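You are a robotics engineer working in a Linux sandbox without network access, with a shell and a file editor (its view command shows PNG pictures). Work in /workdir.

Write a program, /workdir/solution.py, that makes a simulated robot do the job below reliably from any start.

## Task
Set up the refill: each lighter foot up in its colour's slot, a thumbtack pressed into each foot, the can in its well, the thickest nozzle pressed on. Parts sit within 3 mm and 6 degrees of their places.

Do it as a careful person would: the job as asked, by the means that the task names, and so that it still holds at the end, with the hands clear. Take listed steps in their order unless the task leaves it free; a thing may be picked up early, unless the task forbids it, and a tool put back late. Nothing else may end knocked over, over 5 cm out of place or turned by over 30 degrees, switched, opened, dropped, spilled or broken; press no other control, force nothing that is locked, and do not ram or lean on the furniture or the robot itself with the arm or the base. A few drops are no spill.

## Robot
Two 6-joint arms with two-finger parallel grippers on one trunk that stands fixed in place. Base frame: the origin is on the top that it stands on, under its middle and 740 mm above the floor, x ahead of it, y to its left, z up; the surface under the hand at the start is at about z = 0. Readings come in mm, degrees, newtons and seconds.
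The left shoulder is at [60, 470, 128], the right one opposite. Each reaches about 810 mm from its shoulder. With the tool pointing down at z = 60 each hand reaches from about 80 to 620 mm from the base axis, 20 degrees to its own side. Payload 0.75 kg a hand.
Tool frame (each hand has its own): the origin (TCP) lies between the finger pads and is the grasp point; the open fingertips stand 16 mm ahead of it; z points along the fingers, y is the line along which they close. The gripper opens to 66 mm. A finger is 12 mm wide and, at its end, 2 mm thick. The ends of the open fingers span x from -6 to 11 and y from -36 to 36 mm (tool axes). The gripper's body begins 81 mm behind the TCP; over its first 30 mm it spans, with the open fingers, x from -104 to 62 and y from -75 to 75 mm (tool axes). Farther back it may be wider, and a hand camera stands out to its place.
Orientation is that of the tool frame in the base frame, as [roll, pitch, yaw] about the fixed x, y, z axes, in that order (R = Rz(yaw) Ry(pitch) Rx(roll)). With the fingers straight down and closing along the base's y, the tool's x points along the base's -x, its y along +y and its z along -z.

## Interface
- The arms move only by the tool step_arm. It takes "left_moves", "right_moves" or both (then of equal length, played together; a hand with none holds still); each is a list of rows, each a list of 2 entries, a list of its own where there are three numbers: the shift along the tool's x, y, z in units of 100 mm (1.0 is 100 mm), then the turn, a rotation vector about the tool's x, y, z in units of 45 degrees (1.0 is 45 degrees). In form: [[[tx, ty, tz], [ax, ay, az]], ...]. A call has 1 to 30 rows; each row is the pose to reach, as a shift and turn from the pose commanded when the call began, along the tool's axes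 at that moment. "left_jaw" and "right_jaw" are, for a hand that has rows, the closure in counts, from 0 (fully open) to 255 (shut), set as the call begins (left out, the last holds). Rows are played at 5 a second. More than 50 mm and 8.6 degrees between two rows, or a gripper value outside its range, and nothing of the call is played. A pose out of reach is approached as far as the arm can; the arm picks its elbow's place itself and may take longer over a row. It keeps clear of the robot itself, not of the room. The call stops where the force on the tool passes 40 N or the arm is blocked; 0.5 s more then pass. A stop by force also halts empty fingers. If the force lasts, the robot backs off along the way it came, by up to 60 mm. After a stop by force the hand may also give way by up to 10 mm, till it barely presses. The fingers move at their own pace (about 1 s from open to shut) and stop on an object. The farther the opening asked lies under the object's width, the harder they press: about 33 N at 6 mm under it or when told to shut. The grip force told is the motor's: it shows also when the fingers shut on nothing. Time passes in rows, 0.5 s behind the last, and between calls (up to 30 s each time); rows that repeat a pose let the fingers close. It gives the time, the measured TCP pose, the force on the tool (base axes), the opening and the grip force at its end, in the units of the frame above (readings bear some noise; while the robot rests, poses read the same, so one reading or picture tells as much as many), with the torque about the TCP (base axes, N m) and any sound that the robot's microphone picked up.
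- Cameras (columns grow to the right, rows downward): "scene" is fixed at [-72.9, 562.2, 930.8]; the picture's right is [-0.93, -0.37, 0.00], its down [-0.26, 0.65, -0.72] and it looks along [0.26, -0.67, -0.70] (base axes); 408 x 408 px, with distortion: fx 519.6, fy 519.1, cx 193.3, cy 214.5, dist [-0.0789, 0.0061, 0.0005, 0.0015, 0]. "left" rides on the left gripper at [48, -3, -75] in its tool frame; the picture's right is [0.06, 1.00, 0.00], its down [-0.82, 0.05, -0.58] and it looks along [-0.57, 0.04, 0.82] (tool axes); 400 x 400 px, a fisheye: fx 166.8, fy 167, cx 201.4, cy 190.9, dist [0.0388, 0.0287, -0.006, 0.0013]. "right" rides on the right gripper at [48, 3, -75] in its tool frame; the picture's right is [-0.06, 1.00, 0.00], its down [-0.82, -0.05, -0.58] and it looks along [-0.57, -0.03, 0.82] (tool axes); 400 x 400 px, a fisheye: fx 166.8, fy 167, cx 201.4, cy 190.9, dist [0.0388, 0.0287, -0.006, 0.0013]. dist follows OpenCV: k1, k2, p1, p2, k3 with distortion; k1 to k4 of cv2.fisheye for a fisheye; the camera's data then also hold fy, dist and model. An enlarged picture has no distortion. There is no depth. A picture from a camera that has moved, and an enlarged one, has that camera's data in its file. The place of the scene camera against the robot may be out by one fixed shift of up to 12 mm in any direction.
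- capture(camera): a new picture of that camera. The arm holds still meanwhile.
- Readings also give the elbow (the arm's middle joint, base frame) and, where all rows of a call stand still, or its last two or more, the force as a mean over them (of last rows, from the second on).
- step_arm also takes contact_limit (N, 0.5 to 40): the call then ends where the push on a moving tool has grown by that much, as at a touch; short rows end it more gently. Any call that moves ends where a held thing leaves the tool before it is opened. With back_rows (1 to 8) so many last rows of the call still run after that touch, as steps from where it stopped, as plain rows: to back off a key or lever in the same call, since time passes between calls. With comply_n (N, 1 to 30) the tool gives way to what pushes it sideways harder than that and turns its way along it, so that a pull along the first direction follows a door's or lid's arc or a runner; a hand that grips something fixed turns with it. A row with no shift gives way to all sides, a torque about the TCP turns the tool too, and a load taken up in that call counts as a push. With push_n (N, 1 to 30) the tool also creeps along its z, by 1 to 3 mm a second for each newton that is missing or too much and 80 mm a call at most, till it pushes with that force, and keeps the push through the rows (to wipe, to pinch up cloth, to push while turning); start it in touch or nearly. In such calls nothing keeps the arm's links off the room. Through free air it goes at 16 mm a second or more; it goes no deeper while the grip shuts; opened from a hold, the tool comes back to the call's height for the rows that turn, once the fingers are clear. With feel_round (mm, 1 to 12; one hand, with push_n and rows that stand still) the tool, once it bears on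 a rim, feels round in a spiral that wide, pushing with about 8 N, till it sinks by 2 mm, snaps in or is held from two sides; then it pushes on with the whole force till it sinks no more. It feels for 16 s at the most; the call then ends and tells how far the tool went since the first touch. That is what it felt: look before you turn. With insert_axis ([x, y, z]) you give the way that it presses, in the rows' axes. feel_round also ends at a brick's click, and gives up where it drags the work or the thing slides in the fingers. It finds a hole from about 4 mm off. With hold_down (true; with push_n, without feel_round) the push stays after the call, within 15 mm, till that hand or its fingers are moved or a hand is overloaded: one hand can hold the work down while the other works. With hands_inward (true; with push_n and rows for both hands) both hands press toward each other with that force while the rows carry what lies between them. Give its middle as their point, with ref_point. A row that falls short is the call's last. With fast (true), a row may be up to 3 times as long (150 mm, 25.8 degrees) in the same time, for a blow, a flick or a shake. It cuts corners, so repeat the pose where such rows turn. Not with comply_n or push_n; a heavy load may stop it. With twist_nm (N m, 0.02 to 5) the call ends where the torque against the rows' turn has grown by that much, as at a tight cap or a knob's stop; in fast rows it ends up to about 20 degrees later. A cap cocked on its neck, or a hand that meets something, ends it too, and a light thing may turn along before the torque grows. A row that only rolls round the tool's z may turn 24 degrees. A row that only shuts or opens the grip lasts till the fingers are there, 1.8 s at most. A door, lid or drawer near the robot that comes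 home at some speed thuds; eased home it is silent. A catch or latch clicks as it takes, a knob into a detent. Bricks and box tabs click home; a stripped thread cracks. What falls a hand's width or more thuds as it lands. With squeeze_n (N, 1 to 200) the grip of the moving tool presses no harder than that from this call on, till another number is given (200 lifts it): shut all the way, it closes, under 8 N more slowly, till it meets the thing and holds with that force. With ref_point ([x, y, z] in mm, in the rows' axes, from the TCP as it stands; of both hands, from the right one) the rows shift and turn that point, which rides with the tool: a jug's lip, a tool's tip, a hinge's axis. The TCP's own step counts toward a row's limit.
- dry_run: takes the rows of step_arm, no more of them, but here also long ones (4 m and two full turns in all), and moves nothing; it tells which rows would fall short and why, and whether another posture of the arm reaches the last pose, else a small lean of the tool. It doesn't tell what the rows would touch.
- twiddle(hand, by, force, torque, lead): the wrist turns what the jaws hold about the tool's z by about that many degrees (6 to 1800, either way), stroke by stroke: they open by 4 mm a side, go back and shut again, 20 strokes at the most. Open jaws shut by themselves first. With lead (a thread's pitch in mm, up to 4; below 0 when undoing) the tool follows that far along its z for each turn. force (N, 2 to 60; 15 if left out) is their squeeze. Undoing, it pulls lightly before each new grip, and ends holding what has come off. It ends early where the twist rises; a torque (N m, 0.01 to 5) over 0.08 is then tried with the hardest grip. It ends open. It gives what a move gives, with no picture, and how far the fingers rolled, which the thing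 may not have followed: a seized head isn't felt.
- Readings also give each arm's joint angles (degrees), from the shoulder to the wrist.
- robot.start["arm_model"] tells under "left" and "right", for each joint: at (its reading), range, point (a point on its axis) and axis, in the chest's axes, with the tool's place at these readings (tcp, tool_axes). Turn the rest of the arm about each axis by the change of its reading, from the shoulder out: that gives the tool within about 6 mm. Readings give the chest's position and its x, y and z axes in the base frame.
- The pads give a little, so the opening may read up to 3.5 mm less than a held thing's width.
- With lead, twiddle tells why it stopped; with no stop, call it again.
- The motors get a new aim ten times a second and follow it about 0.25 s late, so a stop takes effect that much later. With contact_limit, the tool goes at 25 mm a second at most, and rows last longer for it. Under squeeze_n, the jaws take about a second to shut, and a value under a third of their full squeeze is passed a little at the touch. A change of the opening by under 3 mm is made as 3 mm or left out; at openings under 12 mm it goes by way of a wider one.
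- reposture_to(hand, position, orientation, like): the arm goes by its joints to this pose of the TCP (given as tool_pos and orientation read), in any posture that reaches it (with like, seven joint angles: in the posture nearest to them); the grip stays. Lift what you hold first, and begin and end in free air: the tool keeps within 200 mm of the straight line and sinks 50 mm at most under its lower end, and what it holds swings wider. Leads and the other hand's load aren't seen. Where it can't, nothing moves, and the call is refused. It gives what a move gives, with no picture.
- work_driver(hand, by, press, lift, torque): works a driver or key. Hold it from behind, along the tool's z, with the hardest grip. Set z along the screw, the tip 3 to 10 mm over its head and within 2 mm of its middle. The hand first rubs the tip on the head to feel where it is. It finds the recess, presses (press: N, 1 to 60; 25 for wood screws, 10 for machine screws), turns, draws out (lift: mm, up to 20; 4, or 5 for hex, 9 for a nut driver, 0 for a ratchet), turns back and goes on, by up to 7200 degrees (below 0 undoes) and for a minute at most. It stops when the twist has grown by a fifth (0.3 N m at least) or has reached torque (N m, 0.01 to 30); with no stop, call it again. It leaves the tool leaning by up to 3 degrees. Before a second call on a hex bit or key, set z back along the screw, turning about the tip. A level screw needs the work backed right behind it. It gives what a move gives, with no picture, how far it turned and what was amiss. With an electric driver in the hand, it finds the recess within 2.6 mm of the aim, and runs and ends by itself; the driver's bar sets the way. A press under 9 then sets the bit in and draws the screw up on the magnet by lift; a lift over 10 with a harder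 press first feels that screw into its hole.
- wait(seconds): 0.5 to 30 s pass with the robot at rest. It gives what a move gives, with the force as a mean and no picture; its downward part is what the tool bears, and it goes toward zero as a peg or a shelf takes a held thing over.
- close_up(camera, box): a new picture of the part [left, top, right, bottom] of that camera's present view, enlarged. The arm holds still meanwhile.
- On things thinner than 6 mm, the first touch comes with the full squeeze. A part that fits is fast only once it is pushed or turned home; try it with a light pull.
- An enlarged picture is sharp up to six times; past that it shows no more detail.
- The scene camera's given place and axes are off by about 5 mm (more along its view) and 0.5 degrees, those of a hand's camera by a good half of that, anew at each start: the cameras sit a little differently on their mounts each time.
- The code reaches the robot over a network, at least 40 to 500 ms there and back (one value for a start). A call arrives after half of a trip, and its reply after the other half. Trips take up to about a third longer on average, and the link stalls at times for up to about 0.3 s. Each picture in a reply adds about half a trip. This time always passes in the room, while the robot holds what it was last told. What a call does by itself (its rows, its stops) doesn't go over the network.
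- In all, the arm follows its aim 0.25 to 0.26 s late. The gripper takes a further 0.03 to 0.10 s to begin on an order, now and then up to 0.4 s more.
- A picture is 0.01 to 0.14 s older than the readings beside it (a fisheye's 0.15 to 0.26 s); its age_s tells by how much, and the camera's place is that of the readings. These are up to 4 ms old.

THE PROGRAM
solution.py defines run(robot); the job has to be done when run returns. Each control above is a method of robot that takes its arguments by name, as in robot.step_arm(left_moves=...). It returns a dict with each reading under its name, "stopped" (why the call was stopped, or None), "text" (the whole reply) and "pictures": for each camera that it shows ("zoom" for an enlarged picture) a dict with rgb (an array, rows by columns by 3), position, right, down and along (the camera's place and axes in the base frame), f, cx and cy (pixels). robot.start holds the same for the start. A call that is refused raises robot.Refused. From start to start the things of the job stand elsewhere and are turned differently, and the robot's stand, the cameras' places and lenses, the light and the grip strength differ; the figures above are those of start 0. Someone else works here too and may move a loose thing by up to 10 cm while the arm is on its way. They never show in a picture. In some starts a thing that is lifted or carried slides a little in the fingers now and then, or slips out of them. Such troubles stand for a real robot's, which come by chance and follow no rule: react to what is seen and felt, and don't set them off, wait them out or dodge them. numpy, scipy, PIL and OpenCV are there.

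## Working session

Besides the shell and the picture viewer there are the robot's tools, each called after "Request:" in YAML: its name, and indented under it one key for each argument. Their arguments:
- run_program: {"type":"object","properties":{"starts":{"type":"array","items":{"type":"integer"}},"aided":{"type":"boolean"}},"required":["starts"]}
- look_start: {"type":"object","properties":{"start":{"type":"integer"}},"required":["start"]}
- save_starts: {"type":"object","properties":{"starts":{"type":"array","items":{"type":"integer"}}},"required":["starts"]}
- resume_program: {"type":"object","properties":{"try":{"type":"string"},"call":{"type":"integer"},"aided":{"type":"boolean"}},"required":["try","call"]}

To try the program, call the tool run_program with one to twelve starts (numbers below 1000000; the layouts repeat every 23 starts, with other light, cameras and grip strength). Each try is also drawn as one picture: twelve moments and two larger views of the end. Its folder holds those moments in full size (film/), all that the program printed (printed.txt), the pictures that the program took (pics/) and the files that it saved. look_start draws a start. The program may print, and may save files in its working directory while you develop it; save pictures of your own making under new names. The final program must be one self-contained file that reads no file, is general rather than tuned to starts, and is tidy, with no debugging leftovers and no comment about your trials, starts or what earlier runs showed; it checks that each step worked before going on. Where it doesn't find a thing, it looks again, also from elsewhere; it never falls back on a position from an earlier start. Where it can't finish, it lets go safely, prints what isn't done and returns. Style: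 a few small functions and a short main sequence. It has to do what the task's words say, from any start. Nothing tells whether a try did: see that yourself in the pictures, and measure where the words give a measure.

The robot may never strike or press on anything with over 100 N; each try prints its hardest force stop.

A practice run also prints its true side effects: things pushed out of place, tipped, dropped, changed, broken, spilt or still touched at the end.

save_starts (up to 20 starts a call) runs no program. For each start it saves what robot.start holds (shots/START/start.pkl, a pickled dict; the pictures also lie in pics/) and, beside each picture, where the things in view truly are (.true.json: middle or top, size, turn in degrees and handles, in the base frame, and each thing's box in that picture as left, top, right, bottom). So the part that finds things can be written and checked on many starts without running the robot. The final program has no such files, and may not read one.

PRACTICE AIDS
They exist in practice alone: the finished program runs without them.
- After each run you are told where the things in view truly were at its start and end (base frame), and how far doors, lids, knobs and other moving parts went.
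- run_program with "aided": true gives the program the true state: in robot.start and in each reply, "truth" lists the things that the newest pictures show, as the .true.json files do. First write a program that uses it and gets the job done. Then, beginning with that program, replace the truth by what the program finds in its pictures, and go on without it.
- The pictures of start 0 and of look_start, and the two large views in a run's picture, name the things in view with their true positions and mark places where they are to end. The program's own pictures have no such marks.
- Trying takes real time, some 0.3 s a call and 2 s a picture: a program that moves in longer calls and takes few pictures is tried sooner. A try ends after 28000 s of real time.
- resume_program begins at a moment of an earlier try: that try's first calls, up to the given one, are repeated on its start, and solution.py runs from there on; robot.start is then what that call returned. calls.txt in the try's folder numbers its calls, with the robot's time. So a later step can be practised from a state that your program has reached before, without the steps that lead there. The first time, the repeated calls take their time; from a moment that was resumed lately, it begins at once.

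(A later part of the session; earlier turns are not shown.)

```bash
cd /workdir && cat src/h_bench* src/i_grasp*
```

```text
# ---------------------------------------------------------------- the bench, and what lies where on it

STATIONS = [(*WELL, 45)] + [(x, y, 45) for row, y in enumerate((-250, -90, 70, 230))
                            for x in (55, -95, -245)[::(-1) ** row]]
SURVEYS = [((0, 0, 0), 0), ((-50, 60, 0), 15), ((40, -60, 0), 30)]  # shift of the stations, slant of the looks
FAR_SIDE = leaflet_box(pose(60 * X), 260)  # the hands keep out of this till the leaflet has been found
SLOTS = Box((-10, -30, 0), (22, 110, 60))
HOLES = [SLOTS, Box((-21, -96, 0), (21, -54, 30))]  # their shadows look like the nozzle


class Bench:
    """The two hands, the parts of the job and all else that is in their way."""

    def __init__(self, robot):
        self.right, self.left = Hand(robot, "right"), Hand(robot, "left")
        self.lighters = [Part(LIGHTERS, colour, (SLOT_X, y, RACK_FLOOR + 81)) for colour, y in zip(COLOURS, SLOT_YS)]
        self.tacks = [Part(TACKS, "green", (0, 0, 0), lighter) for lighter in self.lighters]
        self.can = Part(CANS, "blue", (*WELL, RACK_FLOOR + 127.3))
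        self.nozzle = Part(NOZZLES, "black", (0, 0, 6.7), self.can)
        self.parts = [*self.lighters, *self.tacks, self.can, self.nozzle]
        self.furniture, self.leaflet = [OTHER_NOZZLES, *NEXT_BENCH], FAR_SIDE
        self.missed = []  # tool poses in which a grasp has failed

    def obstacles(self, *but):
        return [TABLE, *RACK, *self.furniture, self.leaflet,
                *(part.box() for part in self.parts if part.frame is not None and part not in but)]

    def go(self, hand, goal):
        """Brings the hand, and the part that it may hold, to the goal."""
        part, points = hand.part, gripper(float(hand.read("width")))
        if part:
            points = np.r_[points, skin([part.box(hand.held).corners])]
        hand.resting = False
        travel(hand, goal, self.obstacles(part) + [ANYWHERE] * (self.can.frame is None), points)

    def rest(self, hand):
        if not hand.resting:
            self.go(hand, hand.parked())
            hand.resting = True

    def use(self, hand):
        """Takes the other hand out of this one's way."""
        self.rest(self.left if hand is self.right else self.right)

    def look(self, point, distance, radius, slant=0):
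        """A picture of the point by the handier hand; None if neither gets there."""
        for hand in (self.right, self.left)[::1 if point[1] < 170 else -1]:
            goal = viewpoint(hand, point, distance, self.obstacles(), slant)
            if goal is not None:
                self.use(hand)
                hand.jaws(66)
                with contextlib.suppress(NoWay):
                    self.go(hand, goal)
                    hand.wait(1)
                    return hand.look(point, radius)
        return None

    def sightings(self, part, views):
        """Where the views may show the part, each pose with its score, the likeliest first."""
        others = [other for other in self.parts if other.frame is not None and other is not part]
        for view in views:
            view.covers += [self.leaflet.corners] + [other.box(grow=3 * (part.kind in (other.kind, NOZZLES))).corners
                                                     for other in others if other.seated]
        taken = [*self.furniture[1:], *(other.box(grow=4 * (part.kind is NOZZLES)) for other in others)]
        taken += HOLES * (part.kind is NOZZLES)
        fits = [fit for view in views for fit in spot(view, part)
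                if all(box.distance(part.middle(fit[0])) > 0 for box in taken)]
        return sorted(fits, key=lambda fit: -fit[1])


def map_bench(bench, views):
    """Notes what stays where it is: the leaflet, other things in the way, the colours of the slots."""
    bench.leaflet = find_leaflet(views) or FAR_SIDE
    bench.furniture += find_clutter(views, (bench.leaflet, *RACK))
    for lighter, colour in zip(bench.lighters, slot_colours(views)):
        lighter.colour = colour


def survey(bench, shift, slant):
    """Looks over the whole bench and notes for each loose part where it may be."""
    loose = [part for part in (bench.can, *bench.lighters, *bench.tacks, bench.nozzle) if not part.seated]
    for part in loose:
        part.frame = None
    views = [view for view in (bench.look(np.add(station, shift), 270, 130, slant) for station in STATIONS) if view]
    if bench.leaflet is FAR_SIDE:
        map_bench(bench, views)
    for part in loose:
        part.hints = []
        for frame, score in bench.sightings(part, views):
            new = all(length(part.middle(frame) - part.middle(hint)) > 15 for hint in part.hints)
            if new and (score > 0.4 or part.kind is CANS):
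                part.hints.append(frame)
        if part.kind is CANS:
            confirm(bench, part)
        elif part.hints:
            part.frame = part.hints[0]


def refit(views, part, frame, spread):
    """The part's pose near the frame, and how well it is seen."""
    kind = part.kind
    if kind is CANS and standing(frame) and spread[4] < 1:
        frame, share = fit_can(views, frame, spread)
        return frame, share + 0.25
    masks = [mask_of(view, part.colour) for view in views]
    if kind is TACKS and len(views) == 2 and not part.seated:
        frame = find_pin(views, masks, kind, frame)
    else:
        frame = fit_masks(views, masks, kind, frame, spread)
    if len(views) == 2:
        frame = fit_silhouette(views, kind, frame, spread, (6, 4, 3, 2))
    return frame, agreement(views, masks, kind, frame)


def close_look(bench, part, frame):
    """The part as a close look at the frame shows it, with its score."""
    slant = 35 if part.kind is CANS and standing(frame) else 0
    view = bench.look(part.middle(frame), part.kind.near + 20, 30 + np.ptp(part.kind.ends) / 2, slant)
    return (bench.sightings(part, [view] if view else []) + [(frame, 0)])[0]


def confirm(bench, part):
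    """Takes close looks at the places where the part may be, till one of them shows it."""
    while part.hints:
        hint, part.frame = part.hints.pop(0), None
        frame, score = close_look(bench, part, hint)
        if score > 0.4 and (length(part.middle(frame) - part.middle(hint)) > 25 or standing(frame) != standing(hint)):
            frame, score = close_look(bench, part, frame)
        if part.kind is CANS and score > 0.4 and standing(frame):
            view = bench.look(frame[:3, 3], 190, 45, 25)
            frame, score = refit([view], part, frame, (10, 10, 0, 0, 0, 0)) if view else (frame, 0)
        if score > (0.5 if in_well(part.middle(frame)) else 0.66):
            part.frame, part.hints = frame, [frame]
            return True
    part.frame = None
    return False


def find(bench, part):
    for shift, slant in SURVEYS:
        if confirm(bench, part):
            return
        survey(bench, shift, slant)
    if not confirm(bench, part):
        part.tries += 3
        raise Trouble(f"the {part.name} is nowhere to be seen")


# ---------------------------------------------------------------- choosing a grasp

PAD = np.array([(x, 0, 16.7 - back) for back in np.arange(0, 40, 0.5)
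                for x in np.linspace(-1.2 - 0.475 * back, 8.9 + 0.266 * back, 15)])
SPARE_SPOTS = np.array([(x, y, 0) for x in range(-260, 70, 20) for y in range(-280, 260, 20)], float)
WORK_ZONE = Box((-160, -140, -20), (300, 300, 300))  # what the hands need round the rack


class Grasp(NamedTuple):
    hand: Hand
    held: np.ndarray  # the part in the tool frame
    opening: float


def pinch(point, depth, heading=0, lean=0, roll=0):
    """The tool pose with the point amid the pads and their lowest corner by the depth under it."""
    pad = carry(tool_pose(point, heading, lean, roll), PAD)
    middle = pad[np.abs(pad[:, 2] - pad[:, 2].min() - depth) < 0.6].mean(0)
    return tool_pose(2 * point - middle, heading, lean, roll)


def handy_grasps(part, frame, hand):
    """Ways to take the part by the end that goes up, the handiest first."""
    point = carry(frame, part.kind.grip * UP)
    if standing(frame):
        headings = sorted(range(-180, 180, 20), key=abs)
        tools = [pinch(point, 4.5, heading, lean) for lean in part.kind.leans for heading in headings]
    else:
        depth = point[2] - part.level(frame)
        tools = [pinch(point, depth, bearing(-frame[:3, 2]), lean, 180) for lean in (40, 30, 20, 10, 0)]
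    return [Grasp(hand, inverse(tool) @ frame, 2 * part.kind.half[1] + slack) for slack in (15, 7) for tool in tools]


def odd_grasps(part, hands):
    """Ways to take the part from all sides, also off the pads' middle or with one finger higher.
    Each comes with its drawback, in millimetres of room."""
    kind, frame = part.kind, part.frame
    span = 4.5 if standing(frame) or np.ptp(kind.ends) < 30 else 28
    for turn, lean, roll in itertools.product(range(0, 360, 15), (0, 8, 15, 23, 32, 42, 55), (0, 180)):
        heading = bearing(-frame[:3, 2]) + turn
        ahead, across = pose(turn=heading * UP)[:3, :2].T
        askew = min(abs(across @ frame[:3, 2]), 1)
        width = 2 * kind.half[1] * np.sqrt(1 - askew ** 2) + np.ptp(kind.ends) * askew
        if width > 50 or roll and not lean:
            continue
        if standing(frame):
            point, depth = carry(frame, kind.grip * UP), 4.5
        else:
            point = part.middle() * askew + part.centre(frame) * (1 - askew)
            depth = point[2] - part.level(frame)
        tool = pinch(point, depth, heading, lean, roll)
        for hand, slack, shift, tilt in itertools.product(hands, (15, 7), (0, 1, -1), (0, 1, -1)):
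            rise = abs(tilt) * 0.1 * (width + slack)
            aimed = pose(point + shift * span * ahead + rise * UP, 12 * tilt * ahead) @ pose(-point) @ tool
            drawback = 1.2 * askew + lean / 50 + 0.9 * (abs(shift) + abs(tilt) + (slack < 10)) + 1.5 * hands.index(hand)
            yield drawback, Grasp(hand, inverse(aimed) @ frame, width + slack)


def look_point(part, frame):
    return frame[:3, 3] if part.kind is CANS and standing(frame) else part.centre(frame)


def hover_pose(part, frame, grasp):
    """From here, turned as for the grasp, the hand takes its last look."""
    return grasp.hand.facing(look_point(part, frame), min(part.kind.near, 190), frame @ inverse(grasp.held))


def workable(part, frame, grasp, obstacles, least=1):
    """The room that the hand has to look at the part in this frame and come down on it; None if that is too little."""
    hand, points, spares = grasp.hand, gripper(round(grasp.opening)), []
    tool, hover = frame @ inverse(grasp.held), hover_pose(part, frame, grasp)
    for stop in (tool, backed(tool, 20), backed(tool, 45), hover):
        spares.append(room(stop, points, obstacles))
        if spares[-1] <= least:
            return None
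    seen = in_sight(carry(hover, hand.mount[:3, 3]), look_point(part, frame), obstacles)
    return min(spares) if seen and hand.reaches(tool) and hand.reaches(hover) else None


def catches(tool, opening):
    """Whether the fingertips would come down beside a bracket and shut against it."""
    tips = carry(tool, [[(x, y, 16.7) for x in (-1.2, 3.8, 8.9)] for y in np.linspace(-0.5, 0.5, 9) * opening])
    inside = np.where(tips[..., 2] < 3.5, -BRACKETS.distance(tips * [1, 1, 0] - 9 * UP), -9)
    return inside.max() > -1.5 and inside[[0, -1]].max() < 2


def admitted(bench, frame, grasp):
    """Whether the grasp is free to shut, hasn't failed here before, and the robot itself has nothing against it."""
    tool = frame @ inverse(grasp.held)
    return (not catches(tool, grasp.opening) and all(length(gap(tool, missed)) > 5 for missed in bench.missed)
            and grasp.hand.admits(tool))


def seating(bench, part, held, slope=0.2, spare=-2):
    """The part's goal, turned about its axis so that the right hand can bring it there with room to spare; else None.
    Over another part the fingers have to slope down."""
    goals = [part.goal() @ pose(turn=turn * UP) for turn in range(0, 360, 180 if part.kind is LIGHTERS else 15)]
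    tools = [goal @ inverse(held) for goal in goals]
    if tools[0][2, 0] > 0.1 or abs(tools[0][2, 1]) > 0.3 or part.base and tools[0][2, 2] > -slope:
        return None
    points, obstacles = gripper(2 * part.kind.half[1] + 15), bench.obstacles(part, part.base)
    for tool in sorted(tools, key=lambda tool: abs(bearing(tool[:3, 2] - tool[:3, 0])))[:7]:
        if room(tool, points, obstacles) > spare and bench.right.reaches(tool):
            return tool @ held
    return None


def final_grasp(bench, part):
    """A grasp in which the right hand can take the part straight to its place."""
    obstacles = bench.obstacles(part)
    for grasp in handy_grasps(part, part.frame, bench.right):
        if (workable(part, part.frame, grasp, obstacles) and seating(bench, part, grasp.held, 0.3, 1) is not None
                and admitted(bench, part.frame, grasp)):
            return grasp
    return None


def easiest_grasp(bench, part, *but):
    """The grasp by either hand that has the most room for its drawback, and the measure of that."""
    obstacles = [box for box in bench.obstacles(part, *but) if box.distance(part.middle()) < 330]
    best, best_ease = None, -14
    for drawback, grasp in sorted(odd_grasps(part, [bench.right, bench.left]), key=lambda way: way[0]):
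        least = max(best_ease + drawback + 0.2, -8)
        spare = workable(part, part.frame, grasp, obstacles, least) if least < 4 else None
        if spare is not None and admitted(bench, part.frame, grasp):
            best, best_ease = grasp, min(spare, 4) - drawback
    return best, best_ease


def laid(part, grasp, middle, heading):
    """The part on the table at that spot. What stands on its head is tipped, so that it falls over."""
    place = part.frame
    if place[2, 2] < -0.7:
        tool = place @ inverse(grasp.held)
        place = moved(place, 0, np.copysign(50, tool[2, 0] - 0.1) * tool[:3, 1])
    place = moved(place, 0, (heading - (45 if standing(place) else bearing(-place[:3, 2]))) * UP)
    return moved(place, (middle - part.middle(place)) * [1, 1, 0] - part.level(place) * UP)


def spare_spots(bench, part, obstacles):
    """Free spots on the table, the best first: for the can far from the work, for the others near by."""
    free = np.min([box.distance(SPARE_SPOTS + 5 * UP) for box in obstacles if box is not TABLE], 0)
    if part.kind is CANS and standing(part.frame):
        costs = -np.minimum(free, 3 * WORK_ZONE.distance(SPARE_SPOTS))
    else:
        away = length(SPARE_SPOTS - part.middle())
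        costs = np.maximum(away, 200 - 2 * away) - 20 * np.minimum(free - np.ptp(part.kind.ends) / 2 - 30, 0)
        costs += 200 * (length(SPARE_SPOTS - carry(bench.right.base, SHOULDER)) < 240)
        costs += 200 * (SPARE_SPOTS[:, 0] < -230) + 2 * np.maximum(0, -150 - SPARE_SPOTS[:, 1])  # toward the edges
    costs += sum(300 * (length((SPARE_SPOTS - spot)[:, :2]) < 45) for spot in part.laid_at)
    return [SPARE_SPOTS[index] for index in np.argsort(costs) if free[index] > 12]


def spare_place(bench, part, grasp):
    """A free place to which the hand can take the part, and from which the right hand can take it on."""
    obstacles = bench.obstacles(part)
    later = obstacles + [lighter.box(lighter.goal(), 14) for lighter in bench.lighters]
    spots = spare_spots(bench, part, later)
    for onward, headings in ((0, (45, 0, 90, -45)), (0, (135, 180)), (4, (135, 180, 0, -45, -135, -90))):
        for middle, heading in itertools.product(spots, headings):
            place = laid(part, grasp, middle, heading)
            then = handy_grasps(part, place, bench.right)[onward]
            if (workable(part, place, then, later) and workable(part, place, grasp, obstacles, -1) is not None
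                    and admitted(bench, place, grasp) and admitted(bench, place, then)):
                return place
    return part.frame


# ---------------------------------------------------------------- picking up and putting down

def holding(hand, part):
    low, high = part.kind.widths
    return low < hand.read("width") < high


def last_look(bench, part, grasp):
    """Hovers over the part and finds it once more. Gives the line of sight, scaled to a rise of 1."""
    hand, kind, frame = grasp.hand, part.kind, part.frame
    hand.jaws(66)
    bench.go(hand, hover_pose(part, frame, grasp))
    hand.wait(1)
    upright_can = kind is CANS and standing(frame)
    view = hand.look(look_point(part, frame), 45 if upright_can else 12 + np.ptp(kind.ends) / 2)
    found, score = refit([view], part, frame, (10, 10, 0, 0, 0, 0) if abs(frame[2, 2]) > 0.7 else ON_TABLE)
    rival = 0 if upright_can else max([0] + [fit[1] for fit in bench.sightings(part, [view])])
    cramped = room(found @ inverse(grasp.held), gripper(round(grasp.opening)), bench.obstacles(part)) < -11
    if score < max(0.65, rival - 0.04) or length(gap(frame, found)) > 15 or cramped:
        raise Trouble(f"the {part.name} isn't as it was")
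    part.frame, part.hints = found, [found]
    sight = view.camera[:3, 3] - look_point(part, found)
    return sight / sight[2]


def touch_down(part, grasp, sight):
    """Lowers the open fingers round the lying part till they touch.
    The part lies where the line of sight meets that level."""
    hand = grasp.hand
    for _ in range(3):
        tool = part.frame @ inverse(grasp.held)
        hand.close_in(moved(tool, 5 * UP), 0.8 if grasp.opening < 32 else 1.5)
        shift = hand.push(tool, 3.5) * sight
        part.frame = moved(part.frame, shift)
        miss = (gap(hand.where(), tool)[:3] + shift) @ np.cross(tool[:3, 1], UP)
        if abs(miss) < 2 * part.kind.leeway or shift[2] < -3:
            break
    hand.ease_off()


def lift(part, grasp):
    hand = grasp.hand
    hand.part, hand.grasp = part, grasp
    hand.held = moved(grasp.held, (inverse(hand.where()) @ part.frame - grasp.held)[:3, 3] * [1, 0, 1])
    if holding(hand, part):
        hand.move(backed(hand.where(), 48), 0.5)
    if not holding(hand, part):
        raise Trouble(f"the {part.name} isn't in the hand")


def pick(bench, part, grasp):
    hand = grasp.hand
    bench.use(hand)
    bench.missed.append(part.frame @ inverse(grasp.held))
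    sight = last_look(bench, part, grasp)
    tool, upright = part.frame @ inverse(grasp.held), standing(part.frame)
    hand.jaws(grasp.opening)
    hand.move(backed(tool, 45), 0.6)
    hand.move(backed(tool, 13), 0.25)
    if upright:
        hand.close_in(tool, 2 * part.kind.leeway)
    else:
        touch_down(part, grasp, sight)
    hand.grip(gently=upright and part.kind is NOZZLES)
    lift(part, grasp)
    bench.missed.pop()


def fish(bench, part):
    """Takes the part by its head from the well's floor.
    The fingers get that deep only by sliding down the rim as they shut."""
    hand, mouth = bench.right, np.array([*WELL, RACK_TOP - 3])
    slant = 1.5 * np.cross(carry(part.frame, (part.kind.ends[1] - 2) * UP) - mouth, UP)
    tool = moved(tool_pose(mouth, (bearing(part.frame[:3, 2]) + 90) % 180 - 90), 0, slant) @ pose((-3.5, 0, 7))
    hand.jaws(18)
    bench.go(hand, moved(tool, 45 * UP))
    hand.close_in(moved(tool, 14 * UP), 0.5)
    for opening in (18, 14.6, 11.2, 7.8):
        hand.jaws(opening)
        hand.push(moved(hand.where(), -6 * UP), 9)
    hand.grip(gently=False)
    hand.ease_off()
    lift(part, Grasp(hand, inverse(tool) @ part.frame, 18))


def release(hand, width):
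    """Opens the fingers a little and draws them back."""
    hand.ease_off()
    hand.jaws(min(width + 16, 66))
    hand.part = None
    hand.move(backed(hand.where(), 40), 0.6)


def put_down(bench, hand):
    """Lays the held part on a free place, or else back where it came from."""
    part, grip = hand.part, inverse(hand.grasp.held)
    bench.use(hand)
    place = spare_place(bench, part, hand.grasp)
    part.laid_at.append(part.middle(place))
    try:
        bench.go(hand, moved(place @ grip, 30 * UP))
    except NoWay:
        place = part.frame
        bench.go(hand, moved(place @ grip, 30 * UP))
    hand.move(moved(place @ grip, 10 * UP), 0.6)
    hand.push(place @ grip, 3)
    part.frame, part.hints, part.seated = place, [place], False
    release(hand, hand.read("width"))


def neighbours(bench, part):
    loose = [other for other in bench.parts if other is not part and other.frame is not None and not other.seated]
    return [other for other in loose if other.box().distance(part.middle()) < 100]


def clear_away(bench, part):
    """Lays the part on a free place, or else a neighbour that leaves the hand too little room."""
    bench.rest(bench.left)
    if part.kind is TACKS and in_well(part.middle()):
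        fish(bench, part)
        return put_down(bench, bench.right)
    bench.rest(bench.right)
    grasp, ease = easiest_grasp(bench, part)
    for other in neighbours(bench, part) if ease < 0 else ():
        if min(easiest_grasp(bench, part, other)[1], easiest_grasp(bench, other)[1]) > ease + 1.5:
            return confirm(bench, other) and clear_away(bench, other)
    if grasp is None:
        raise Trouble(f"the {part.name} can't be gripped")
    pick(bench, part, grasp)
    return put_down(bench, grasp.hand)


def fetch(bench, part):
    """Takes the part into the right hand. Where it lies awkwardly, it is laid elsewhere first."""
    for _ in range(4):
        find(bench, part)
        bench.use(bench.right)
        grasp = final_grasp(bench, part)
        if grasp:
            return pick(bench, part, grasp)
        clear_away(bench, part)
    raise Trouble(f"the {part.name} lies awkwardly")
```

```bash
cd /workdir && cat src/j_seat* src/k_main*; cat ex/util.py ex/full2.py
```

```text
# ---------------------------------------------------------------- putting a part into its place

def watch(bench, part):
    """Brings the left camera to where it sees the part's place from the side."""
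    hand, point = bench.left, part.goal()[:3, 3] - 27 * UP * (part.kind is CANS)
    goals = [hand.facing(point, distance, tool_pose(point, -90, 53)) for distance in range(220, 400, 30)]
    bench.go(hand, next((goal for goal in goals if hand.reaches(goal)), goals[-1]))
    hand.wait(1)
    bench.right.wait(0.5)


def measure(bench, part, frame, spread):
    """The part's pose near the frame as both hands' cameras see it; None if they don't."""
    height, radius = {"lighter": (-30, 55), "can": (-5, 30) if part.seated else (-57, 85)}.get(part.kind.name, (5, 18))
    views = [hand.look(carry(frame, height * UP), radius) for hand in (bench.right, bench.left)]
    views[1].covers += views[0].covers + [other.box(grow=1).corners for other in bench.parts if other is not part
                                          and other.seated and other.frame[1, 3] > frame[1, 3] + 20]
    for view in views if part.kind is LIGHTERS else ():
        y = part.place[1]
        view.covers.append(np.array(rectangle(PATCH_X, y, RACK_TOP, 20, 30)))
        if part.seated and view.camera[2, 2] > -0.9:
            view.covers.append(block((SLOT_X - 8, y - 14, 10), (SLOT_X + 8, y + 14, RACK_TOP + 2)))
    height = views[1].camera[2, 3]
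    frame, score = refit(views, part, frame, spread)
    if score < (0.4 if part.kind is TACKS and not part.seated else 0.55):
        return None
    return moved(frame, (height - views[1].camera[2, 3]) / 2 * UP)


def seated_part(bench, part):
    """The pose of the seated part as the cameras see it; None if it isn't there."""
    spread = (2, 2, 3, 4, 4, 0) if part.base else (2, 2, 8 if part.kind is LIGHTERS else 2, 0.3, 0.3, 3)
    return measure(bench, part, pose(part.frame[:3, 3]), spread)


def held_part(bench, part):
    """The pose of the part in the right hand as the cameras see it; None if it isn't there as it should be."""
    hand, swivel = bench.right, part.kind.swivel
    frame = measure(bench, part, hand.where() @ hand.held, (3, 1.5, 3, swivel / 4, swivel, 0))
    return frame if holding(hand, part) else None


def aim(bench, part, goal, nudge):
    """Brings the held part just over its goal, by the cameras. Gives the goal as they see it, shifted by the nudge."""
    hand, kind = bench.right, part.kind
    bench.go(hand, moved(goal, (kind.entry + 14) * UP) @ inverse(hand.held))
    watch(bench, part)
    if part.base:
        frame = seated_part(bench, part.base)
        if frame is None or length(gap(frame, part.base.frame)[:3]) > 9:
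            part.base.done = False
            raise Trouble(f"the {part.base.name} isn't in its place")
        goal = moved(goal, carry(frame, part.place) - goal[:3, 3])
    over, end = moved(goal, nudge + (kind.entry + 3) * UP), kind.ends[0] * UP
    for _ in range(4):
        frame = held_part(bench, part)
        if frame is None or seating(bench, part, inverse(hand.where()) @ frame) is None:
            raise Trouble(f"the {part.name} doesn't sit well in the hand")
        hand.held = inverse(hand.where()) @ frame
        if length((carry(frame, end) - carry(over, end)) * [1, 1, 0.3]) < 1.3 * kind.leeway and frame[2, 2] > 0.997:
            break
        hand.close_in(over @ inverse(hand.held), kind.leeway, carry(hand.held, end), 8)
    return moved(goal, nudge)


def entered(bench, part, left):
    """Whether the held part, so much short of its goal, is far enough in to be let go."""
    part.seated = left < 0.6 * part.kind.entry + (part.kind is TACKS) and holding(bench.right, part)
    if part.seated and part.base:
        frame = held_part(bench, part)
        part.seated = frame is not None and frame[2, 2] > 0.93
    return part.seated


def insert(bench, part):
    """Lowers the held part into its place. Where it stops short, it is lifted and aimed anew, later a little aside."""
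    hand, kind = bench.right, part.kind
    for attempt in range(8):
        goal = seating(bench, part, hand.held)
        if goal is None:
            break
        nudge = carry(pose(turn=90 * attempt * UP), (attempt > 1) * 1.5 * kind.leeway * X)
        tool = aim(bench, part, goal, nudge) @ inverse(hand.held)
        left = hand.push(tool, 6)
        if part.base is None and left > 6:
            hand.feel_in(9)
            left = hand.push(tool, 6)
        elif kind is TACKS and 5 < left < kind.entry - 1:
            left = hand.push(tool, 8)
        if entered(bench, part, left):
            part.frame = moved(goal, left * UP)
            return release(hand, 2 * kind.half[1])
        hand.move(moved(hand.where(), 15 * UP), 0.5)
    raise Trouble(f"the {part.name} doesn't go in")


def inspect(bench, part):
    """Looks at the seated part with both cameras. Tells whether it sits where it should."""
    hand, lighter = bench.right, part.kind is LIGHTERS
    top = part.frame[:3, 3] if lighter else look_point(part, part.frame)
    hand.jaws(66)
    for heading, lean in ((0, -11.5 if lighter else 30), (20, 10), (-20, 20)):
        if not hand.reaches(hand.facing(top, 160, tool_pose(top, heading, lean))):
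            continue
        bench.go(hand, hand.facing(top, 160, tool_pose(top, heading, lean)))
        watch(bench, part)
        frame = seated_part(bench, part)
        if frame is not None:
            part.frame = frame
            miss = (frame[:3, 3] - part.goal()[:3, 3]) * [1, 1, 1 if part.base else 0.5]
            return length(miss) < 4 and frame[2, 2] > np.cos(np.radians(5))
    part.seated, part.frame = False, None
    raise Trouble(f"the {part.name} isn't in its place")


def take_hold(hand, kind, tool):
    """Grips a seated part. The nozzle has to be held above its collar, for the fingers to bear on that."""
    for rise in (1.5, 4, 6.5) if kind is NOZZLES else (0,):
        hand.jaws(2 * kind.half[0] + 16)
        hand.close_in(moved(tool, rise * UP), 0.7)
        hand.grip(gently=kind is NOZZLES)
        if hand.read("width") < 5.5:
            break


def settle(bench, part):
    """Grips the seated part from straight above, across the way it leans, which squares it, and pushes it home."""
    hand, kind, goal = bench.right, part.kind, part.goal()
    point = carry(part.frame, (-4 if kind is LIGHTERS else kind.grip) * UP)
    point[:2] = (point[:2] + goal[:2, 3]) / 2
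    leans_x = abs(part.frame[0, 2]) > abs(part.frame[1, 2]) + 0.04
    tool = pinch(point, 4.5, 90 if kind is LIGHTERS or leans_x else 0)
    bench.rest(bench.left)
    hand.jaws(2 * kind.half[0] + 16)
    bench.go(hand, moved(tool, 45 * UP))
    hand.move(moved(tool, 15 * UP), 0.6)
    take_hold(hand, kind, tool)
    if hand.read("width") > 2:
        hand.push(moved(tool, goal[:3, 3] - [*point[:2], part.frame[2, 3]]), 30 if part.base else 4)
    if hand.reply.get("heard"):
        part.frame = goal
    release(hand, 2 * kind.half[0])


def finish(bench, part):
    """Sees to it that the seated part is square and home. A thumbtack and the nozzle are heard to snap home."""
    inspect(bench, part)
    for attempt in range(3):
        settle(bench, part)
        part.done = inspect(bench, part) and (part.base is None or "snap" in bench.right.sounds or attempt == 2)
        if part.done:
            return
    raise Trouble(f"the {part.name} doesn't sit right")


# ---------------------------------------------------------------- the job

def learn_arms(bench):
    """Calibrates both arms on the rack, which also tells where the robot's own body is."""
    bench.left.cross(bench.left.parked(), 240)
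    for hand in (bench.right, bench.left):
        hand.base = bench.right.base if hand is bench.left else inverse(pose(FIRST_LOOK))
        learn_arm(hand)
        hand.cross(hand.parked(), TRAVEL_Z)
    trunk, shoulder = bench.right.base, bench.right.base @ pose(SHOULDER)
    bench.furniture += post(shoulder, 103, 22) + post(shoulder, 75, 200) + post(trunk, 58, 900)


def make_way(bench, part):
    """Lays the part elsewhere if it is in the hands' way, or would be hard to get at beside the lighters."""
    def in_the_way():
        if part.kind is CANS:
            return part.frame is None or WORK_ZONE.distance(part.middle()) < 0
        return part.frame is not None and SLOTS.distance(part.middle()) < 85
    if not part.seated and in_the_way():
        find(bench, part)
        if in_the_way():
            clear_away(bench, part)


def install(bench, part):
    part.tries += 1
    if part is not bench.can:
        make_way(bench, bench.can)
    if not part.seated:
        fetch(bench, part)
        bench.right.sounds = []
        insert(bench, part)
        for other in bench.parts:
            if other.base is part and other.tries:  # it may have come back along with its base
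                other.frame, other.seated, other.done = other.goal(), True, False
    finish(bench, part)


def recheck(bench, part):
    part.done, was_done = False, part.done
    part.done = was_done and inspect(bench, part)


def withdraw(bench):
    bench.rest(bench.left)
    bench.rest(bench.right)


def let_go(bench):
    """Lays down what a hand still holds, or draws it back from where it was stopped.
    A part that it has lost over its place may have gone in."""
    for hand in (bench.right, bench.left):
        hand.wait(0.5)
        part = hand.part
        if part and holding(hand, part):
            put_down(bench, hand)
        elif not hand.resting and hand.read("width") < 60:
            if part and length((hand.where() @ hand.held)[:2, 3] - part.goal()[:2, 3]) < 5:
                part.frame, part.seated = part.goal(), True
            release(hand, hand.read("width"))


def attempt(times, step, bench, *arguments):
    """Tries the step so many times at most, each time with empty hands. Tells whether it went through."""
    for _ in range(times):
        try:
            let_go(bench)
            step(bench, *arguments)
            return True
        except (Trouble, bench.right.robot.Refused, ValueError, cv2.error) as trouble:  # the last two: a fit broke down
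            print(f"Trouble: {trouble}.")
    return False


def next_part(bench):
    ready = (part for part in bench.parts if part.base is None or part.base.done)
    return next((part for part in ready if not part.done and part.tries < 7), None)


def assemble(bench):
    """Installs the parts in their order and checks them all once more, till nothing is left that can be done."""
    for _ in range(4):
        for part in itertools.islice(iter(lambda: next_part(bench), None), 60):
            attempt(1, install, bench, part)
        for part in bench.parts:
            attempt(1, recheck, bench, part)
        if next_part(bench) is None:
            break


def run(robot):
    bench = Bench(robot)
    if attempt(2, learn_arms, bench) and attempt(3, survey, bench, *SURVEYS[0]):
        for part in (bench.can, *bench.tacks, bench.nozzle):
            attempt(2, make_way, bench, part)
        assemble(bench)
    attempt(3, withdraw, bench)
    undone = [part.name for part in bench.parts if not part.done]
    print(f"Not done: the {', the '.join(undone)}." if undone else "The refill is set up.")


# ---- dev harness
import pickle,time,sys,os,traceback
np.set_printoptions(precision=1,suppress=True,linewidth=200)
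LOG=open('log.txt','w');SHOTS=[];B=[None];DEPTH=[0];VIEWS=[]
def save(name,im): cv2.imwrite(name+'.png',np.ascontiguousarray(im[:,:,::-1]))
def dump(name,obj): pickle.dump(obj,open(name+'.pkl','wb'))
def now(): return max(h.reply['time_s'] for h in (B[0].right,B[0].left))
NCALL=[0];CAP=[5000]
def log(*a): print('%4.0f #%d'%(now(),NCALL[0]),' '*DEPTH[0],*a,file=LOG,flush=True)
_print=print
def print(*a,**k):
    if k: _print(*a,**k)
    else: log('PRINT',*a)
def fr(F): return 'None' if F is None else '%s %s'%(F[:3,3],'tilt%s yaw%.0f'%(np.degrees(np.arcsin(F[:2,2].clip(-1,1))),bearing(F[:3,0])) if standing(F) else 'down%.0f'%bearing(-F[:3,2]))
def tl(T): return '%s head%.0f lean%.0f roll%s'%(T[:3,3].round(),bearing(T[:3,2]-1e-3*T[:3,0]),np.degrees(np.arccos(np.clip(-T[2,2],-1,1))),'0' if T[2,0]<0 else '180')
def txt(x):
    if isinstance(x,Part): return x.name.replace('green thumbtack on the','tack').replace(' on the blue can','')
    if isinstance(x,Hand): return x.side
    if isinstance(x,Grasp): return '<%s open%.0f>'%(x.hand.side,x.opening)
    if isinstance(x,np.ndarray): return fr(x) if x.shape==(4,4) else str(x)
    if isinstance(x,tuple): return ' '.join(map(txt,x))
    if isinstance(x,float): return '%.2f'%x
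    if isinstance(x,np.bool_): return str(x)
    return str(x) if isinstance(x,(int,str,bool)) or x is None else ''
def trace(name,after=None):
    f=globals()[name]
    def g(*a,**k):
        log(name,*[t for t in map(txt,a) if t]);DEPTH[0]+=1;t=time.process_time()
        try:
            r=f(*a,**k)
            if r is not None or after: log('=',txt(r),after(r,*a) if after else '')
            return r
        except Trouble as e:
            if not hasattr(e,'seen'): e.seen=1;log('!!',e)
            raise
        finally: DEPTH[0]-=1
    globals()[name]=g
def note(tag,v,pts=()):
    im=np.clip(v.rgb*(170./np.mean(v.grey)),0,255).astype(np.uint8).copy()
    cv2.drawContours(im,cv2.findContours(v.hidden().astype(np.uint8),0,1)[0],-1,(0,120,255),1)
    for p in (v.pixels(pts) if len(pts) else ()): cv2.circle(im,tuple((p.clip(-999,999)*16).astype(int)),14,(255,0,255),-1,16,4)
    if v.camera[2,1]>0: im=im[::-1,::-1].copy()
    cv2.putText(im,'%d %s'%(len(SHOTS),tag),(4,22),0,.75,(0,0,0),5);cv2.putText(im,'%d %s'%(len(SHOTS),tag),(4,22),0,.75,(255,255,0),2)
    SHOTS.append(im)
_refit=refit
def refit(views,part,frame,spread):
    D=[dict(v.__dict__) for v in views];F,sc=_refit(views,part,frame,spread)
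    log('refit@%d'%len(SHOTS),part.kind.name[:7],fr(F),'%.2f'%sc,'moved',gap(frame,F)[:3],'dz%.1f'%(views[-1].camera[2,3]-D[-1]['camera'][2,3]))
    VIEWS.append((len(SHOTS),D,part.kind.name,part.colour,frame,spread,F,sc))
    for v in views:
        pts=np.r_[can_edges(v,F),silhouette(v,F,CAN,CAN_TOP)][:,0] if part.kind is CANS and standing(frame) else silhouette(v,F,part.kind.shape+part.kind.bare)[:,0]
        note('%s %.2f'%(part.kind.name[:7],sc),v,carry(F,pts))
    return F,sc
_sight=Bench.sightings
def sightings(self,part,views):
    R=_sight(self,part,views)
    if len(views)==1:
        v=views[0];log('spot@%d'%len(SHOTS),[fr(F)+' %.2f'%s for F,s in R[:3]]);VIEWS.append((len(SHOTS),[dict(v.__dict__)],part.kind.name,part.colour))
        note('spot %.2f'%(R[0][1] if R else 0),v,carry(R[0][0],silhouette(v,R[0][0],part.kind.shape+part.kind.bare)[:,0]) if R else ())
    elif part.kind is NOZZLES:
        VIEWS.append((-len(SHOTS)-1,[dict(v.__dict__) for v in views],'survey'))
    return R
Bench.sightings=sightings
_adm=Hand.admits
def admits(self,goal):
    r=_adm(self,goal);NCALL[0]+=1
    if not r and NCALL[0]<1500: log('refused',self.side,tl(goal))
    return r
Hand.admits=admits
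_call=Hand.call
def call(self,control,**k):
    r=_call(self,control,**k);NCALL[0]+=1
    if r['time_s']>CAP[0]: raise RuntimeError('cap')
    if r.get('stopped') or r.get('heard'): log('**',self.side,(r.get('stopped') or '').replace('the commanded pose is now the measured one',''),r.get('heard'),self.where()[:3,3],self.read('contact_force'))
    return r
Hand.call=call
_look=Hand.look
def look(self,*a): NCALL[0]+=1;return _look(self,*a)
Hand.look=look
_ci=Hand.close_in
def close_in(self,goal,tolerance,tip=(0,0,0),tries=6):
    n=NCALL[0];_ci(self,goal,tolerance,tip,tries);log('close_in',NCALL[0]-n,carry(goal,tip)-carry(self.where(),tip),gap(self.where(),goal)[3:])
Hand.close_in=close_in
_push=Hand.push
def push(hand,tool,force,*a):
    o=[];p=hand.play
    def play(*a,**k):
        r=p(*a,**k);g=gap(tool,hand.where());o.append('%.1f:%.0f'%(g[2],hand.read('contact_force')[2])+('(%.1f,%.1f)'%tuple(g[:2]) if len(o)<3 else ''));return r
    hand.play=play
    try: r=_push(hand,tool,force,*a)
    finally: del hand.play
    log('push',' '.join(o if len(o)<14 else o[:6]+['..']+o[-6:]),'lat',gap(tool,hand.where())[:2],'F',hand.read('contact_force'),'w',hand.read('width'));return r
Hand.push=push
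_grip=Hand.grip
def grip(hand,gently):
    o=[];p=hand.play
    def play(*a,**k):
        r=p(*a,**k);o.append('%.1f/%.0fN/%.0f'%(hand.read('width'),hand.read('gripper_force'),hand.read('contact_force')[2]));return r
    hand.play=play
    try: _grip(hand,gently)
    finally: del hand.play
    log('grip',*o)
Hand.grip=grip
_feel=Hand.feel_in
def feel_in(hand,force):
    _feel(hand,force);log('feel',hand.read('contact_force'))
Hand.feel_in=feel_in
for n in 'fish','entered','install','clear_away','insert','settle','inspect','spare_place','withdraw','make_way','easiest_grasp': trace(n)
trace('survey',lambda r,b,*a:'\n'+'\n'.join('       %s: %s'%(p.name,' | '.join(fr(h) for h in p.hints[:3])) for p in b.parts if not p.seated))
trace('pick',lambda r,b,p,g:'%s w%.1f'%(tl(p.frame@inverse(g.held)),g.hand.read('width')))
_init=Bench.__init__
def binit(b,r): _init(b,r);B[0]=b
Bench.__init__=binit
_learn=learn_arm
def learn_arm(h):
    key='_'.join(str(x) for x in h.robot.start['pictures']['right']['position']);f=f'/workdir/cache/{h.side}_{key}.pkl'
    if os.path.exists(f): h.faults,h.base=pickle.load(open(f,'rb'));h.grey=table_grey(View(h.robot.start['pictures'][h.side],np.eye(4)))
    else: _learn(h);pickle.dump((h.faults,h.base),open(f,'wb'));log('learnt',h.side,h.faults,h.base[:3,3])
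_sr=sight_rack
def sight_rack(v,g):
    r=_sr(v,g);log('rack',None if r is None else gap(np.eye(4),r[0]));return r
def wrap(f):
    def run(robot):
        t=time.time()
        try: f(robot)
        except Exception: traceback.print_exc(file=LOG);_print(traceback.format_exc()[-300:])
        finally:
            log('end real %.0f cpu %.0f'%(time.time()-t,time.process_time()));LOG.flush();dump('shots',[cv2.imencode('.jpg',s,[1,92])[1] for s in SHOTS]);dump('views',VIEWS)
    return run
NDUMP=[0]
def dumpstate(tag,hand,**k):
    NDUMP[0]+=1
    if NDUMP[0]<6: dump('state%d_%s'%(NDUMP[0],tag),dict(k,side=hand.side,faults=hand.faults,base=hand.base,reply={a:b for a,b in hand.reply.items() if a!='pictures'},held=hand.held,part=hand.part and hand.part.name))
_travel=travel
def travel(hand,goal,obstacles,points):
    w=hand.where();rep=hand.reply
    try: _travel(hand,goal,obstacles,points)
    except Exception as e:
        if NDUMP[0]<8: log('TRAVEL FAILED',hand.side,tl(w),'now',tl(hand.where()),hand.joints(),'goal',tl(goal),e)
        dumpstate('travel',hand,goal=goal,obstacles=[o.__dict__ for o in obstacles],points=points,before={a:b for a,b in rep.items() if a!='pictures'});raise
_follow=Hand.follow
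def follow(self,path):
    _follow(self,path);g=gap(self.where(),path[-1])
    if length(g[:3])>18 or length(g[3:])>6: log('SHORT',self.side,g,self.joints(),tl(path[-1]),self.read('contact_force'))
Hand.follow=follow
_draw=Hand.draw_in
def draw_in(self):
    log('draw_in',self.side,self.joints(),tl(self.where()));_draw(self);log('  ->',self.joints(),tl(self.where()))
Hand.draw_in=draw_in
_mb=map_bench
def map_bench(bench,views):
    _mb(bench,views);log('leaflet',bench.leaflet.corners[[0,2]].round().tolist(),'clutter',[(b.corners.mean(0).round().tolist(),(2*b.half).round().tolist()) for b in bench.furniture[15:]])
    dump('map',dict(views=[dict(v.__dict__) for v in views],leaflet=bench.leaflet.__dict__,furniture=[b.__dict__ for b in bench.furniture]))
_pl=Hand.play
def play(self,steps,**k):
    w=self.where();q=self.joints();r=_pl(self,steps,**k)
    if r and 'force' in r: log('FORCE STOP from',tl(w),q,'steps',steps[0],steps[-1],len(steps),'now',tl(self.where()),self.joints(),[f.name for f in traceback.extract_stack()[-9:-1]])
    return r
Hand.play=play
run=wrap(run)
```

```bash
cd /workdir && cat an36.py; echo ------; cat an16.py; echo ------; cat mock.py; echo -----; cat an43.py; echo; echo ----; cat an42.py; cat lint.py
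```

```text
from off import *
import glob
def mk(d):
    v=View.__new__(View);v.__dict__.update(d);v.covers=list(d['covers']);return v
if __name__=='__main__':
    ims=[]
    for e in pickle.load(open('runs/056_start97/views.pkl','rb')):
        if e[0] in (152,157) and len(e)>4:
            for d in e[1]:
                v=mk(d);im=v.rgb.copy();m=mask_of(v,'blue');raw=coloured(v,'blue')
                im[m]=im[m]//2+np.array([120,0,0],np.uint8);im[raw]=(0,255,0);ims.append(im[::-1,::-1] if v.camera[2,1]>0 else im)
    save('tmp/a.png',tile(ims,4,300))
------
from an12 import *
def layout(s):
    b=bench(s);P,b.furniture,b.leaflet=pickle.load(open(f'cache/layout{s}.pkl','rb'))
    for p,(c,f) in zip(b.parts,P): p.colour,p.frame=c,f
    return b
def gtxt(p,g):
    if g is None: return 'NONE'
    T=p.frame@inverse(g.held);return '%s l%d h%d %s t%d o%d'%(g.hand.side[0].upper(),np.degrees(np.arccos(np.clip(-T[2,2],-1,1)))+.5,bearing(T[:3,2]-1e-3*T[:3,0]),'r0' if T[2,0]<0 else 'r180',np.degrees(np.arcsin(T[2,1])),g.opening)
def clear(b,p,o):
    t=time.time();g,e=easiest_grasp(b,p);s='%s%s'%(p.kind.name[:3],p.middle()[:2].astype(int))
    if e<1: o.append('%s %.1f %s %.0fs'%(s,e,gtxt(p,g),time.time()-t))
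    if g is None: return False
    f=spare_place(b,p,g)
    if f is p.frame: o.append(s+' NOPLACE');return False
    p.frame=f;return True
if __name__=='__main__':
  for s in map(int,sys.argv[1:]):
    t=time.time();b=layout(s);o=[];n=0
    if WORK_ZONE.distance(b.can.middle())<0: clear(b,b.can,o);n+=1
    for p in (*b.tacks,b.nozzle):
        if p.frame is not None and SLOTS.distance(p.middle())<85 and not in_well(p.middle()): clear(b,p,o);n+=1
    for p in b.parts:
        if p.frame is None or in_well(p.middle()): continue
        for k in range(4):
            if final_grasp(b,p): break
            n+=1
            if not clear(b,p,o): break
        if k>1: o.append('%s x%d'%(p.kind.name[:3],k))
        p.frame=p.goal();p.seated=True
    print(s,'%.0fs n%d'%(time.time()-t,n),' | '.join(o).replace('[ ','[').replace('  ',' '),flush=True)
------
# smoke test of the control flow on an ideal kinematic robot: mock.py LAYOUT [seed for mishaps]
import sys,os,pickle,types,numpy as np,random
D='/workdir/tmp/mock'+sys.argv[1];os.makedirs(D,exist_ok=True);os.chdir(D);sys.path.insert(0,'/workdir')
s=int(sys.argv[1]);rnd=random.Random(int(sys.argv[2])) if len(sys.argv)>2 else None
src=open('/workdir/solution.py').read();i=src.find('# ---- dev harness');core,har=(src[:i],src[i:]) if i>0 else (src,'')
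G={'__name__':'sol'};exec(compile(core,'solution.py','exec'),G);globals().update({k:v for k,v in G.items() if k[0]!='_'})
S=pickle.load(open(f'/workdir/shots/{s}/start.pkl','rb'));P,furn,leaf=pickle.load(open(f'/workdir/cache/layout{s%23}.pkl','rb'))
W=[dict(colour=c,frame=f) for c,f in P if f is not None];HS={};HELD={}
class Robot:
    start=S;Refused=type('Refused',(Exception,),{});state={k:v for k,v in S.items() if k!='pictures'}
    def wait(r,seconds): r.state=dict(r.state,time_s=r.state['time_s']+seconds,stopped=None,heard=None,text='');return r.state
    def dry_run(r,**k): return {'text':'ok'}
    def reposture_to(r,hand,position,orientation,like):
        r.state=dict(r.state,stopped=None,heard=None,text='',**{hand+'_tool_pos':position,hand+'_orientation':orientation,hand+'_joint angles':like});return r.state
    def step_arm(r,**k):
        side='left' if 'left_moves' in k else 'right';h=HS[side];rows=k[side+'_moves'];assert 0<len(rows)<=30
        d=np.diff(np.r_[np.zeros((1,2,3)),rows],axis=0);assert length(d[:,0]).max()<.5 and length(d[:,1]).max()*45<8.9,(length(d[:,0]).max(),length(d[:,1]).max()*45)
        T=h.read_pose()@pose(np.multiply(rows[-1][0],100),np.multiply(rows[-1][1],45));st=dict(r.state,stopped=None,heard=None,text='');st['time_s']+=.5+len(rows)/5
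        q=h.solve(h.base@T,-25);st[side+'_contact_force']=[0,0,0.]
        if q is not None: st[side+'_joint angles']=np.insert(q,2,0).tolist()
        st[side+'_tool_pos']=T[:3,3].tolist();st[side+'_orientation']=Rotation.from_matrix(T[:3,:3]).as_euler('xyz',True).tolist();T=h.base@T
        if carry(T,np.vstack(fingers(20)))[:,2].min()<.2: st[side+'_contact_force']=[0,0,6.]
        if side in HELD:
            w,held=HELD[side];w['frame']=T@held;z=w['frame'][2,3];home=next((p for p in B0[0].parts if p.colour==w['colour'] and length(p.goal()[:2,3]-w['frame'][:2,3])<3),None) if standing(w['frame']) and w['frame'][0,3]>-9 and abs(w['frame'][1,3])<99 else None
            if home and z<home.goal()[2,3]+.8: st[side+'_contact_force']=[0,0,6.5 if k.get('squeeze_n') else 40];st['heard']='snap';w['frame'][2,3]=home.goal()[2,3];HELD[side]=(dict(w),held)
            if rnd and rnd.random()<.02 and not home and z>100 and w['colour'] in('green','black'):
                w['frame']=lying((*(T[:2,3]+[rnd.gauss(0,40),rnd.gauss(0,40)]),4.45),rnd.uniform(0,360),4) if rnd.random()<.6 or w['colour']=='black' else pose((-60,T[1,3],13.1),180*X)
                if RACK[0].distance(w['frame'][:3,3])<3: w['frame'][2,3]+=36
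                del HELD[side];st['stopped']='the held thing left the tool';st[side+'_width']=0.
        j=k.get(side+'_jaw')
        if j==255:
            w=min(W,key=lambda w:length(w['frame'][:3,3]-T[:3,3])*(.3 if w['colour'] not in('green','black') else 1)+50*(w['colour']!=WANT[0]));HELD[side]=w,inverse(T)@w['frame'];st[side+'_width']={'green':7.5,'black':4,'blue':38}.get(w['colour'],24)
        elif j is not None:
            st[side+'_width']=66*(1-j/255);w=HELD.pop(side,[None])[0]
            if w and -.95<w['frame'][2,2]<.7: w['frame']=lying((*w['frame'][:2,3],{'green':4.45,'black':3.8,'blue':19.6}.get(w['colour'],6.9)),bearing(-w['frame'][:3,2]))
        r.state=st;return st
WANT=[None];B0=[None]
def look(h,point,radius):
    v=View(dict(rgb=np.zeros((40,40,3),np.uint8),f=40,cx=20,cy=20),h.where()@h.seat());v.grey=np.ones(3);v.scale=1;v.point,v.radius=point,radius;return v
def spot(v,p): return [(w['frame'].copy(),.9) for w in W if w['colour']==p.colour and length((p.middle(w['frame'])-v.point)[:2])<v.radius and not(standing(w['frame']) and w['frame'][2,3]>80 and RACK[0].distance(w['frame'][:3,3]*[1,1,0])<0)]
def refit(views,p,f,spread):
    WANT[0]=p.colour;w=min((w for w in W if w['colour']==p.colour),key=lambda w:length(w['frame'][:3,3]-f[:3,3]));F=w['frame'].copy()
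    if abs(F[2,2])>.7: F=moved(f,F[:3,3]-f[:3,3])
    return F,.9*(length(F[:3,3]-f[:3,3])<12)
init=Bench.__init__
def binit(b,r):
    init(b,r);B0[0]=b;HS.update(left=b.left,right=b.right)
def learn(h):
    key='_'.join(str(x) for x in S['pictures']['right']['position']);h.base=pickle.load(open(f'/workdir/cache/{h.side}_{key}.pkl','rb'))[1];h.grey=np.ones(3)
Bench.__init__=binit;Hand.look=look;Hand.correction=lambda *a:np.eye(4)
G.update(spot=spot,refit=refit,find_leaflet=lambda v:leaf,find_clutter=lambda *a:furn[15:],slot_colours=lambda v:[c for c,f in P[:3]],learn_arm=learn)
exec(compile('\n'*core.count('\n')+har,'solution.py','exec'),G);G['note']=lambda *a:None;G.get('CAP',[0])[0]=9000
G['run'](Robot())
if har: os.system("grep -E 'PRINT|end real|Error' log.txt | cut -c1-140 | tail -12")
-----
from an36 import *
E=[e for e in pickle.load(open('runs/056_start101/views.pkl','rb')) if e[0] in (11,12) and e[2]=='nozzle'];ims=[]
for e in E:
    v=mk(e[1][0]);print(e[0],v.camera[:3,3]);ims+=[v.rgb*1.2,grid(ortho(v,-20,20,105,145,4,10)[0]*1.2,20,145,10,5)]
save('tmp/a.png',tile(ims[:4],4,360))

----
from an16 import *
b=layout(5);M=pickle.load(open('runs/056_start97/map.pkl','rb'));b.leaflet.__dict__.update(M['leaflet'])
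pu,ye=b.lighters[:2];b.can.frame=pose((-260,40,127.3));ye.frame=lying((-40,-300,6.9),90)
for f in ((6,-10,87),(6.4,-7.4,91.4)):
    pu.frame=pose(f,2*UP*(f[2]>88));pu.seated=True;o=[]
    for g in handy_grasps(ye,ye.frame,b.right)[:5]:
        t=[ye.goal()@pose(turn=a*UP)@inverse(g.held) for a in (0,180)];obs=b.obstacles(ye)
        o.append(['%.1f%s@%d'%(rooms(x,gripper(39.8),obs).min(),'' if b.right.reaches(x) else 'X',np.argmin(rooms(x,gripper(39.8),obs))-len(obs)) for x in t])
    print(f,o)
print([p.name for p in b.parts if p.frame is not None and p is not ye])
import ast,re,sys
s=open('core.py').read();t=ast.parse(s)
names=[n.id for n in ast.walk(t) if isinstance(n,ast.Name) and isinstance(n.ctx,ast.Load)]+[n.attr for n in ast.walk(t) if isinstance(n,ast.Attribute) and isinstance(n.ctx,ast.Load)]
for n in ast.walk(t):
    d=[n.name] if isinstance(n,(ast.FunctionDef,ast.ClassDef)) else [a.asname or a.name for a in n.names] if isinstance(n,(ast.Import,ast.ImportFrom)) else [n.id] if isinstance(n,ast.Name) and isinstance(n.ctx,ast.Store) else [n.attr] if isinstance(n,ast.Attribute) and isinstance(n.ctx,ast.Store) else []
    for x in d:
        if x not in names and not x.startswith('_'): print('unused',x,n.lineno)
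for f in ast.walk(t):
    if isinstance(f,ast.FunctionDef):
        used={n.id for n in ast.walk(f) if isinstance(n,ast.Name) and isinstance(n.ctx,ast.Load)}
        for x in [a.arg for a in f.args.args]+[n.id for n in ast.walk(f) if isinstance(n,ast.Name) and isinstance(n.ctx,ast.Store)]:
            if x not in used and x not in('_','self'): print('local unused',f.name,x)
        if f.end_lineno-f.lineno>24: print('long',f.name,f.end_lineno-f.lineno)
```

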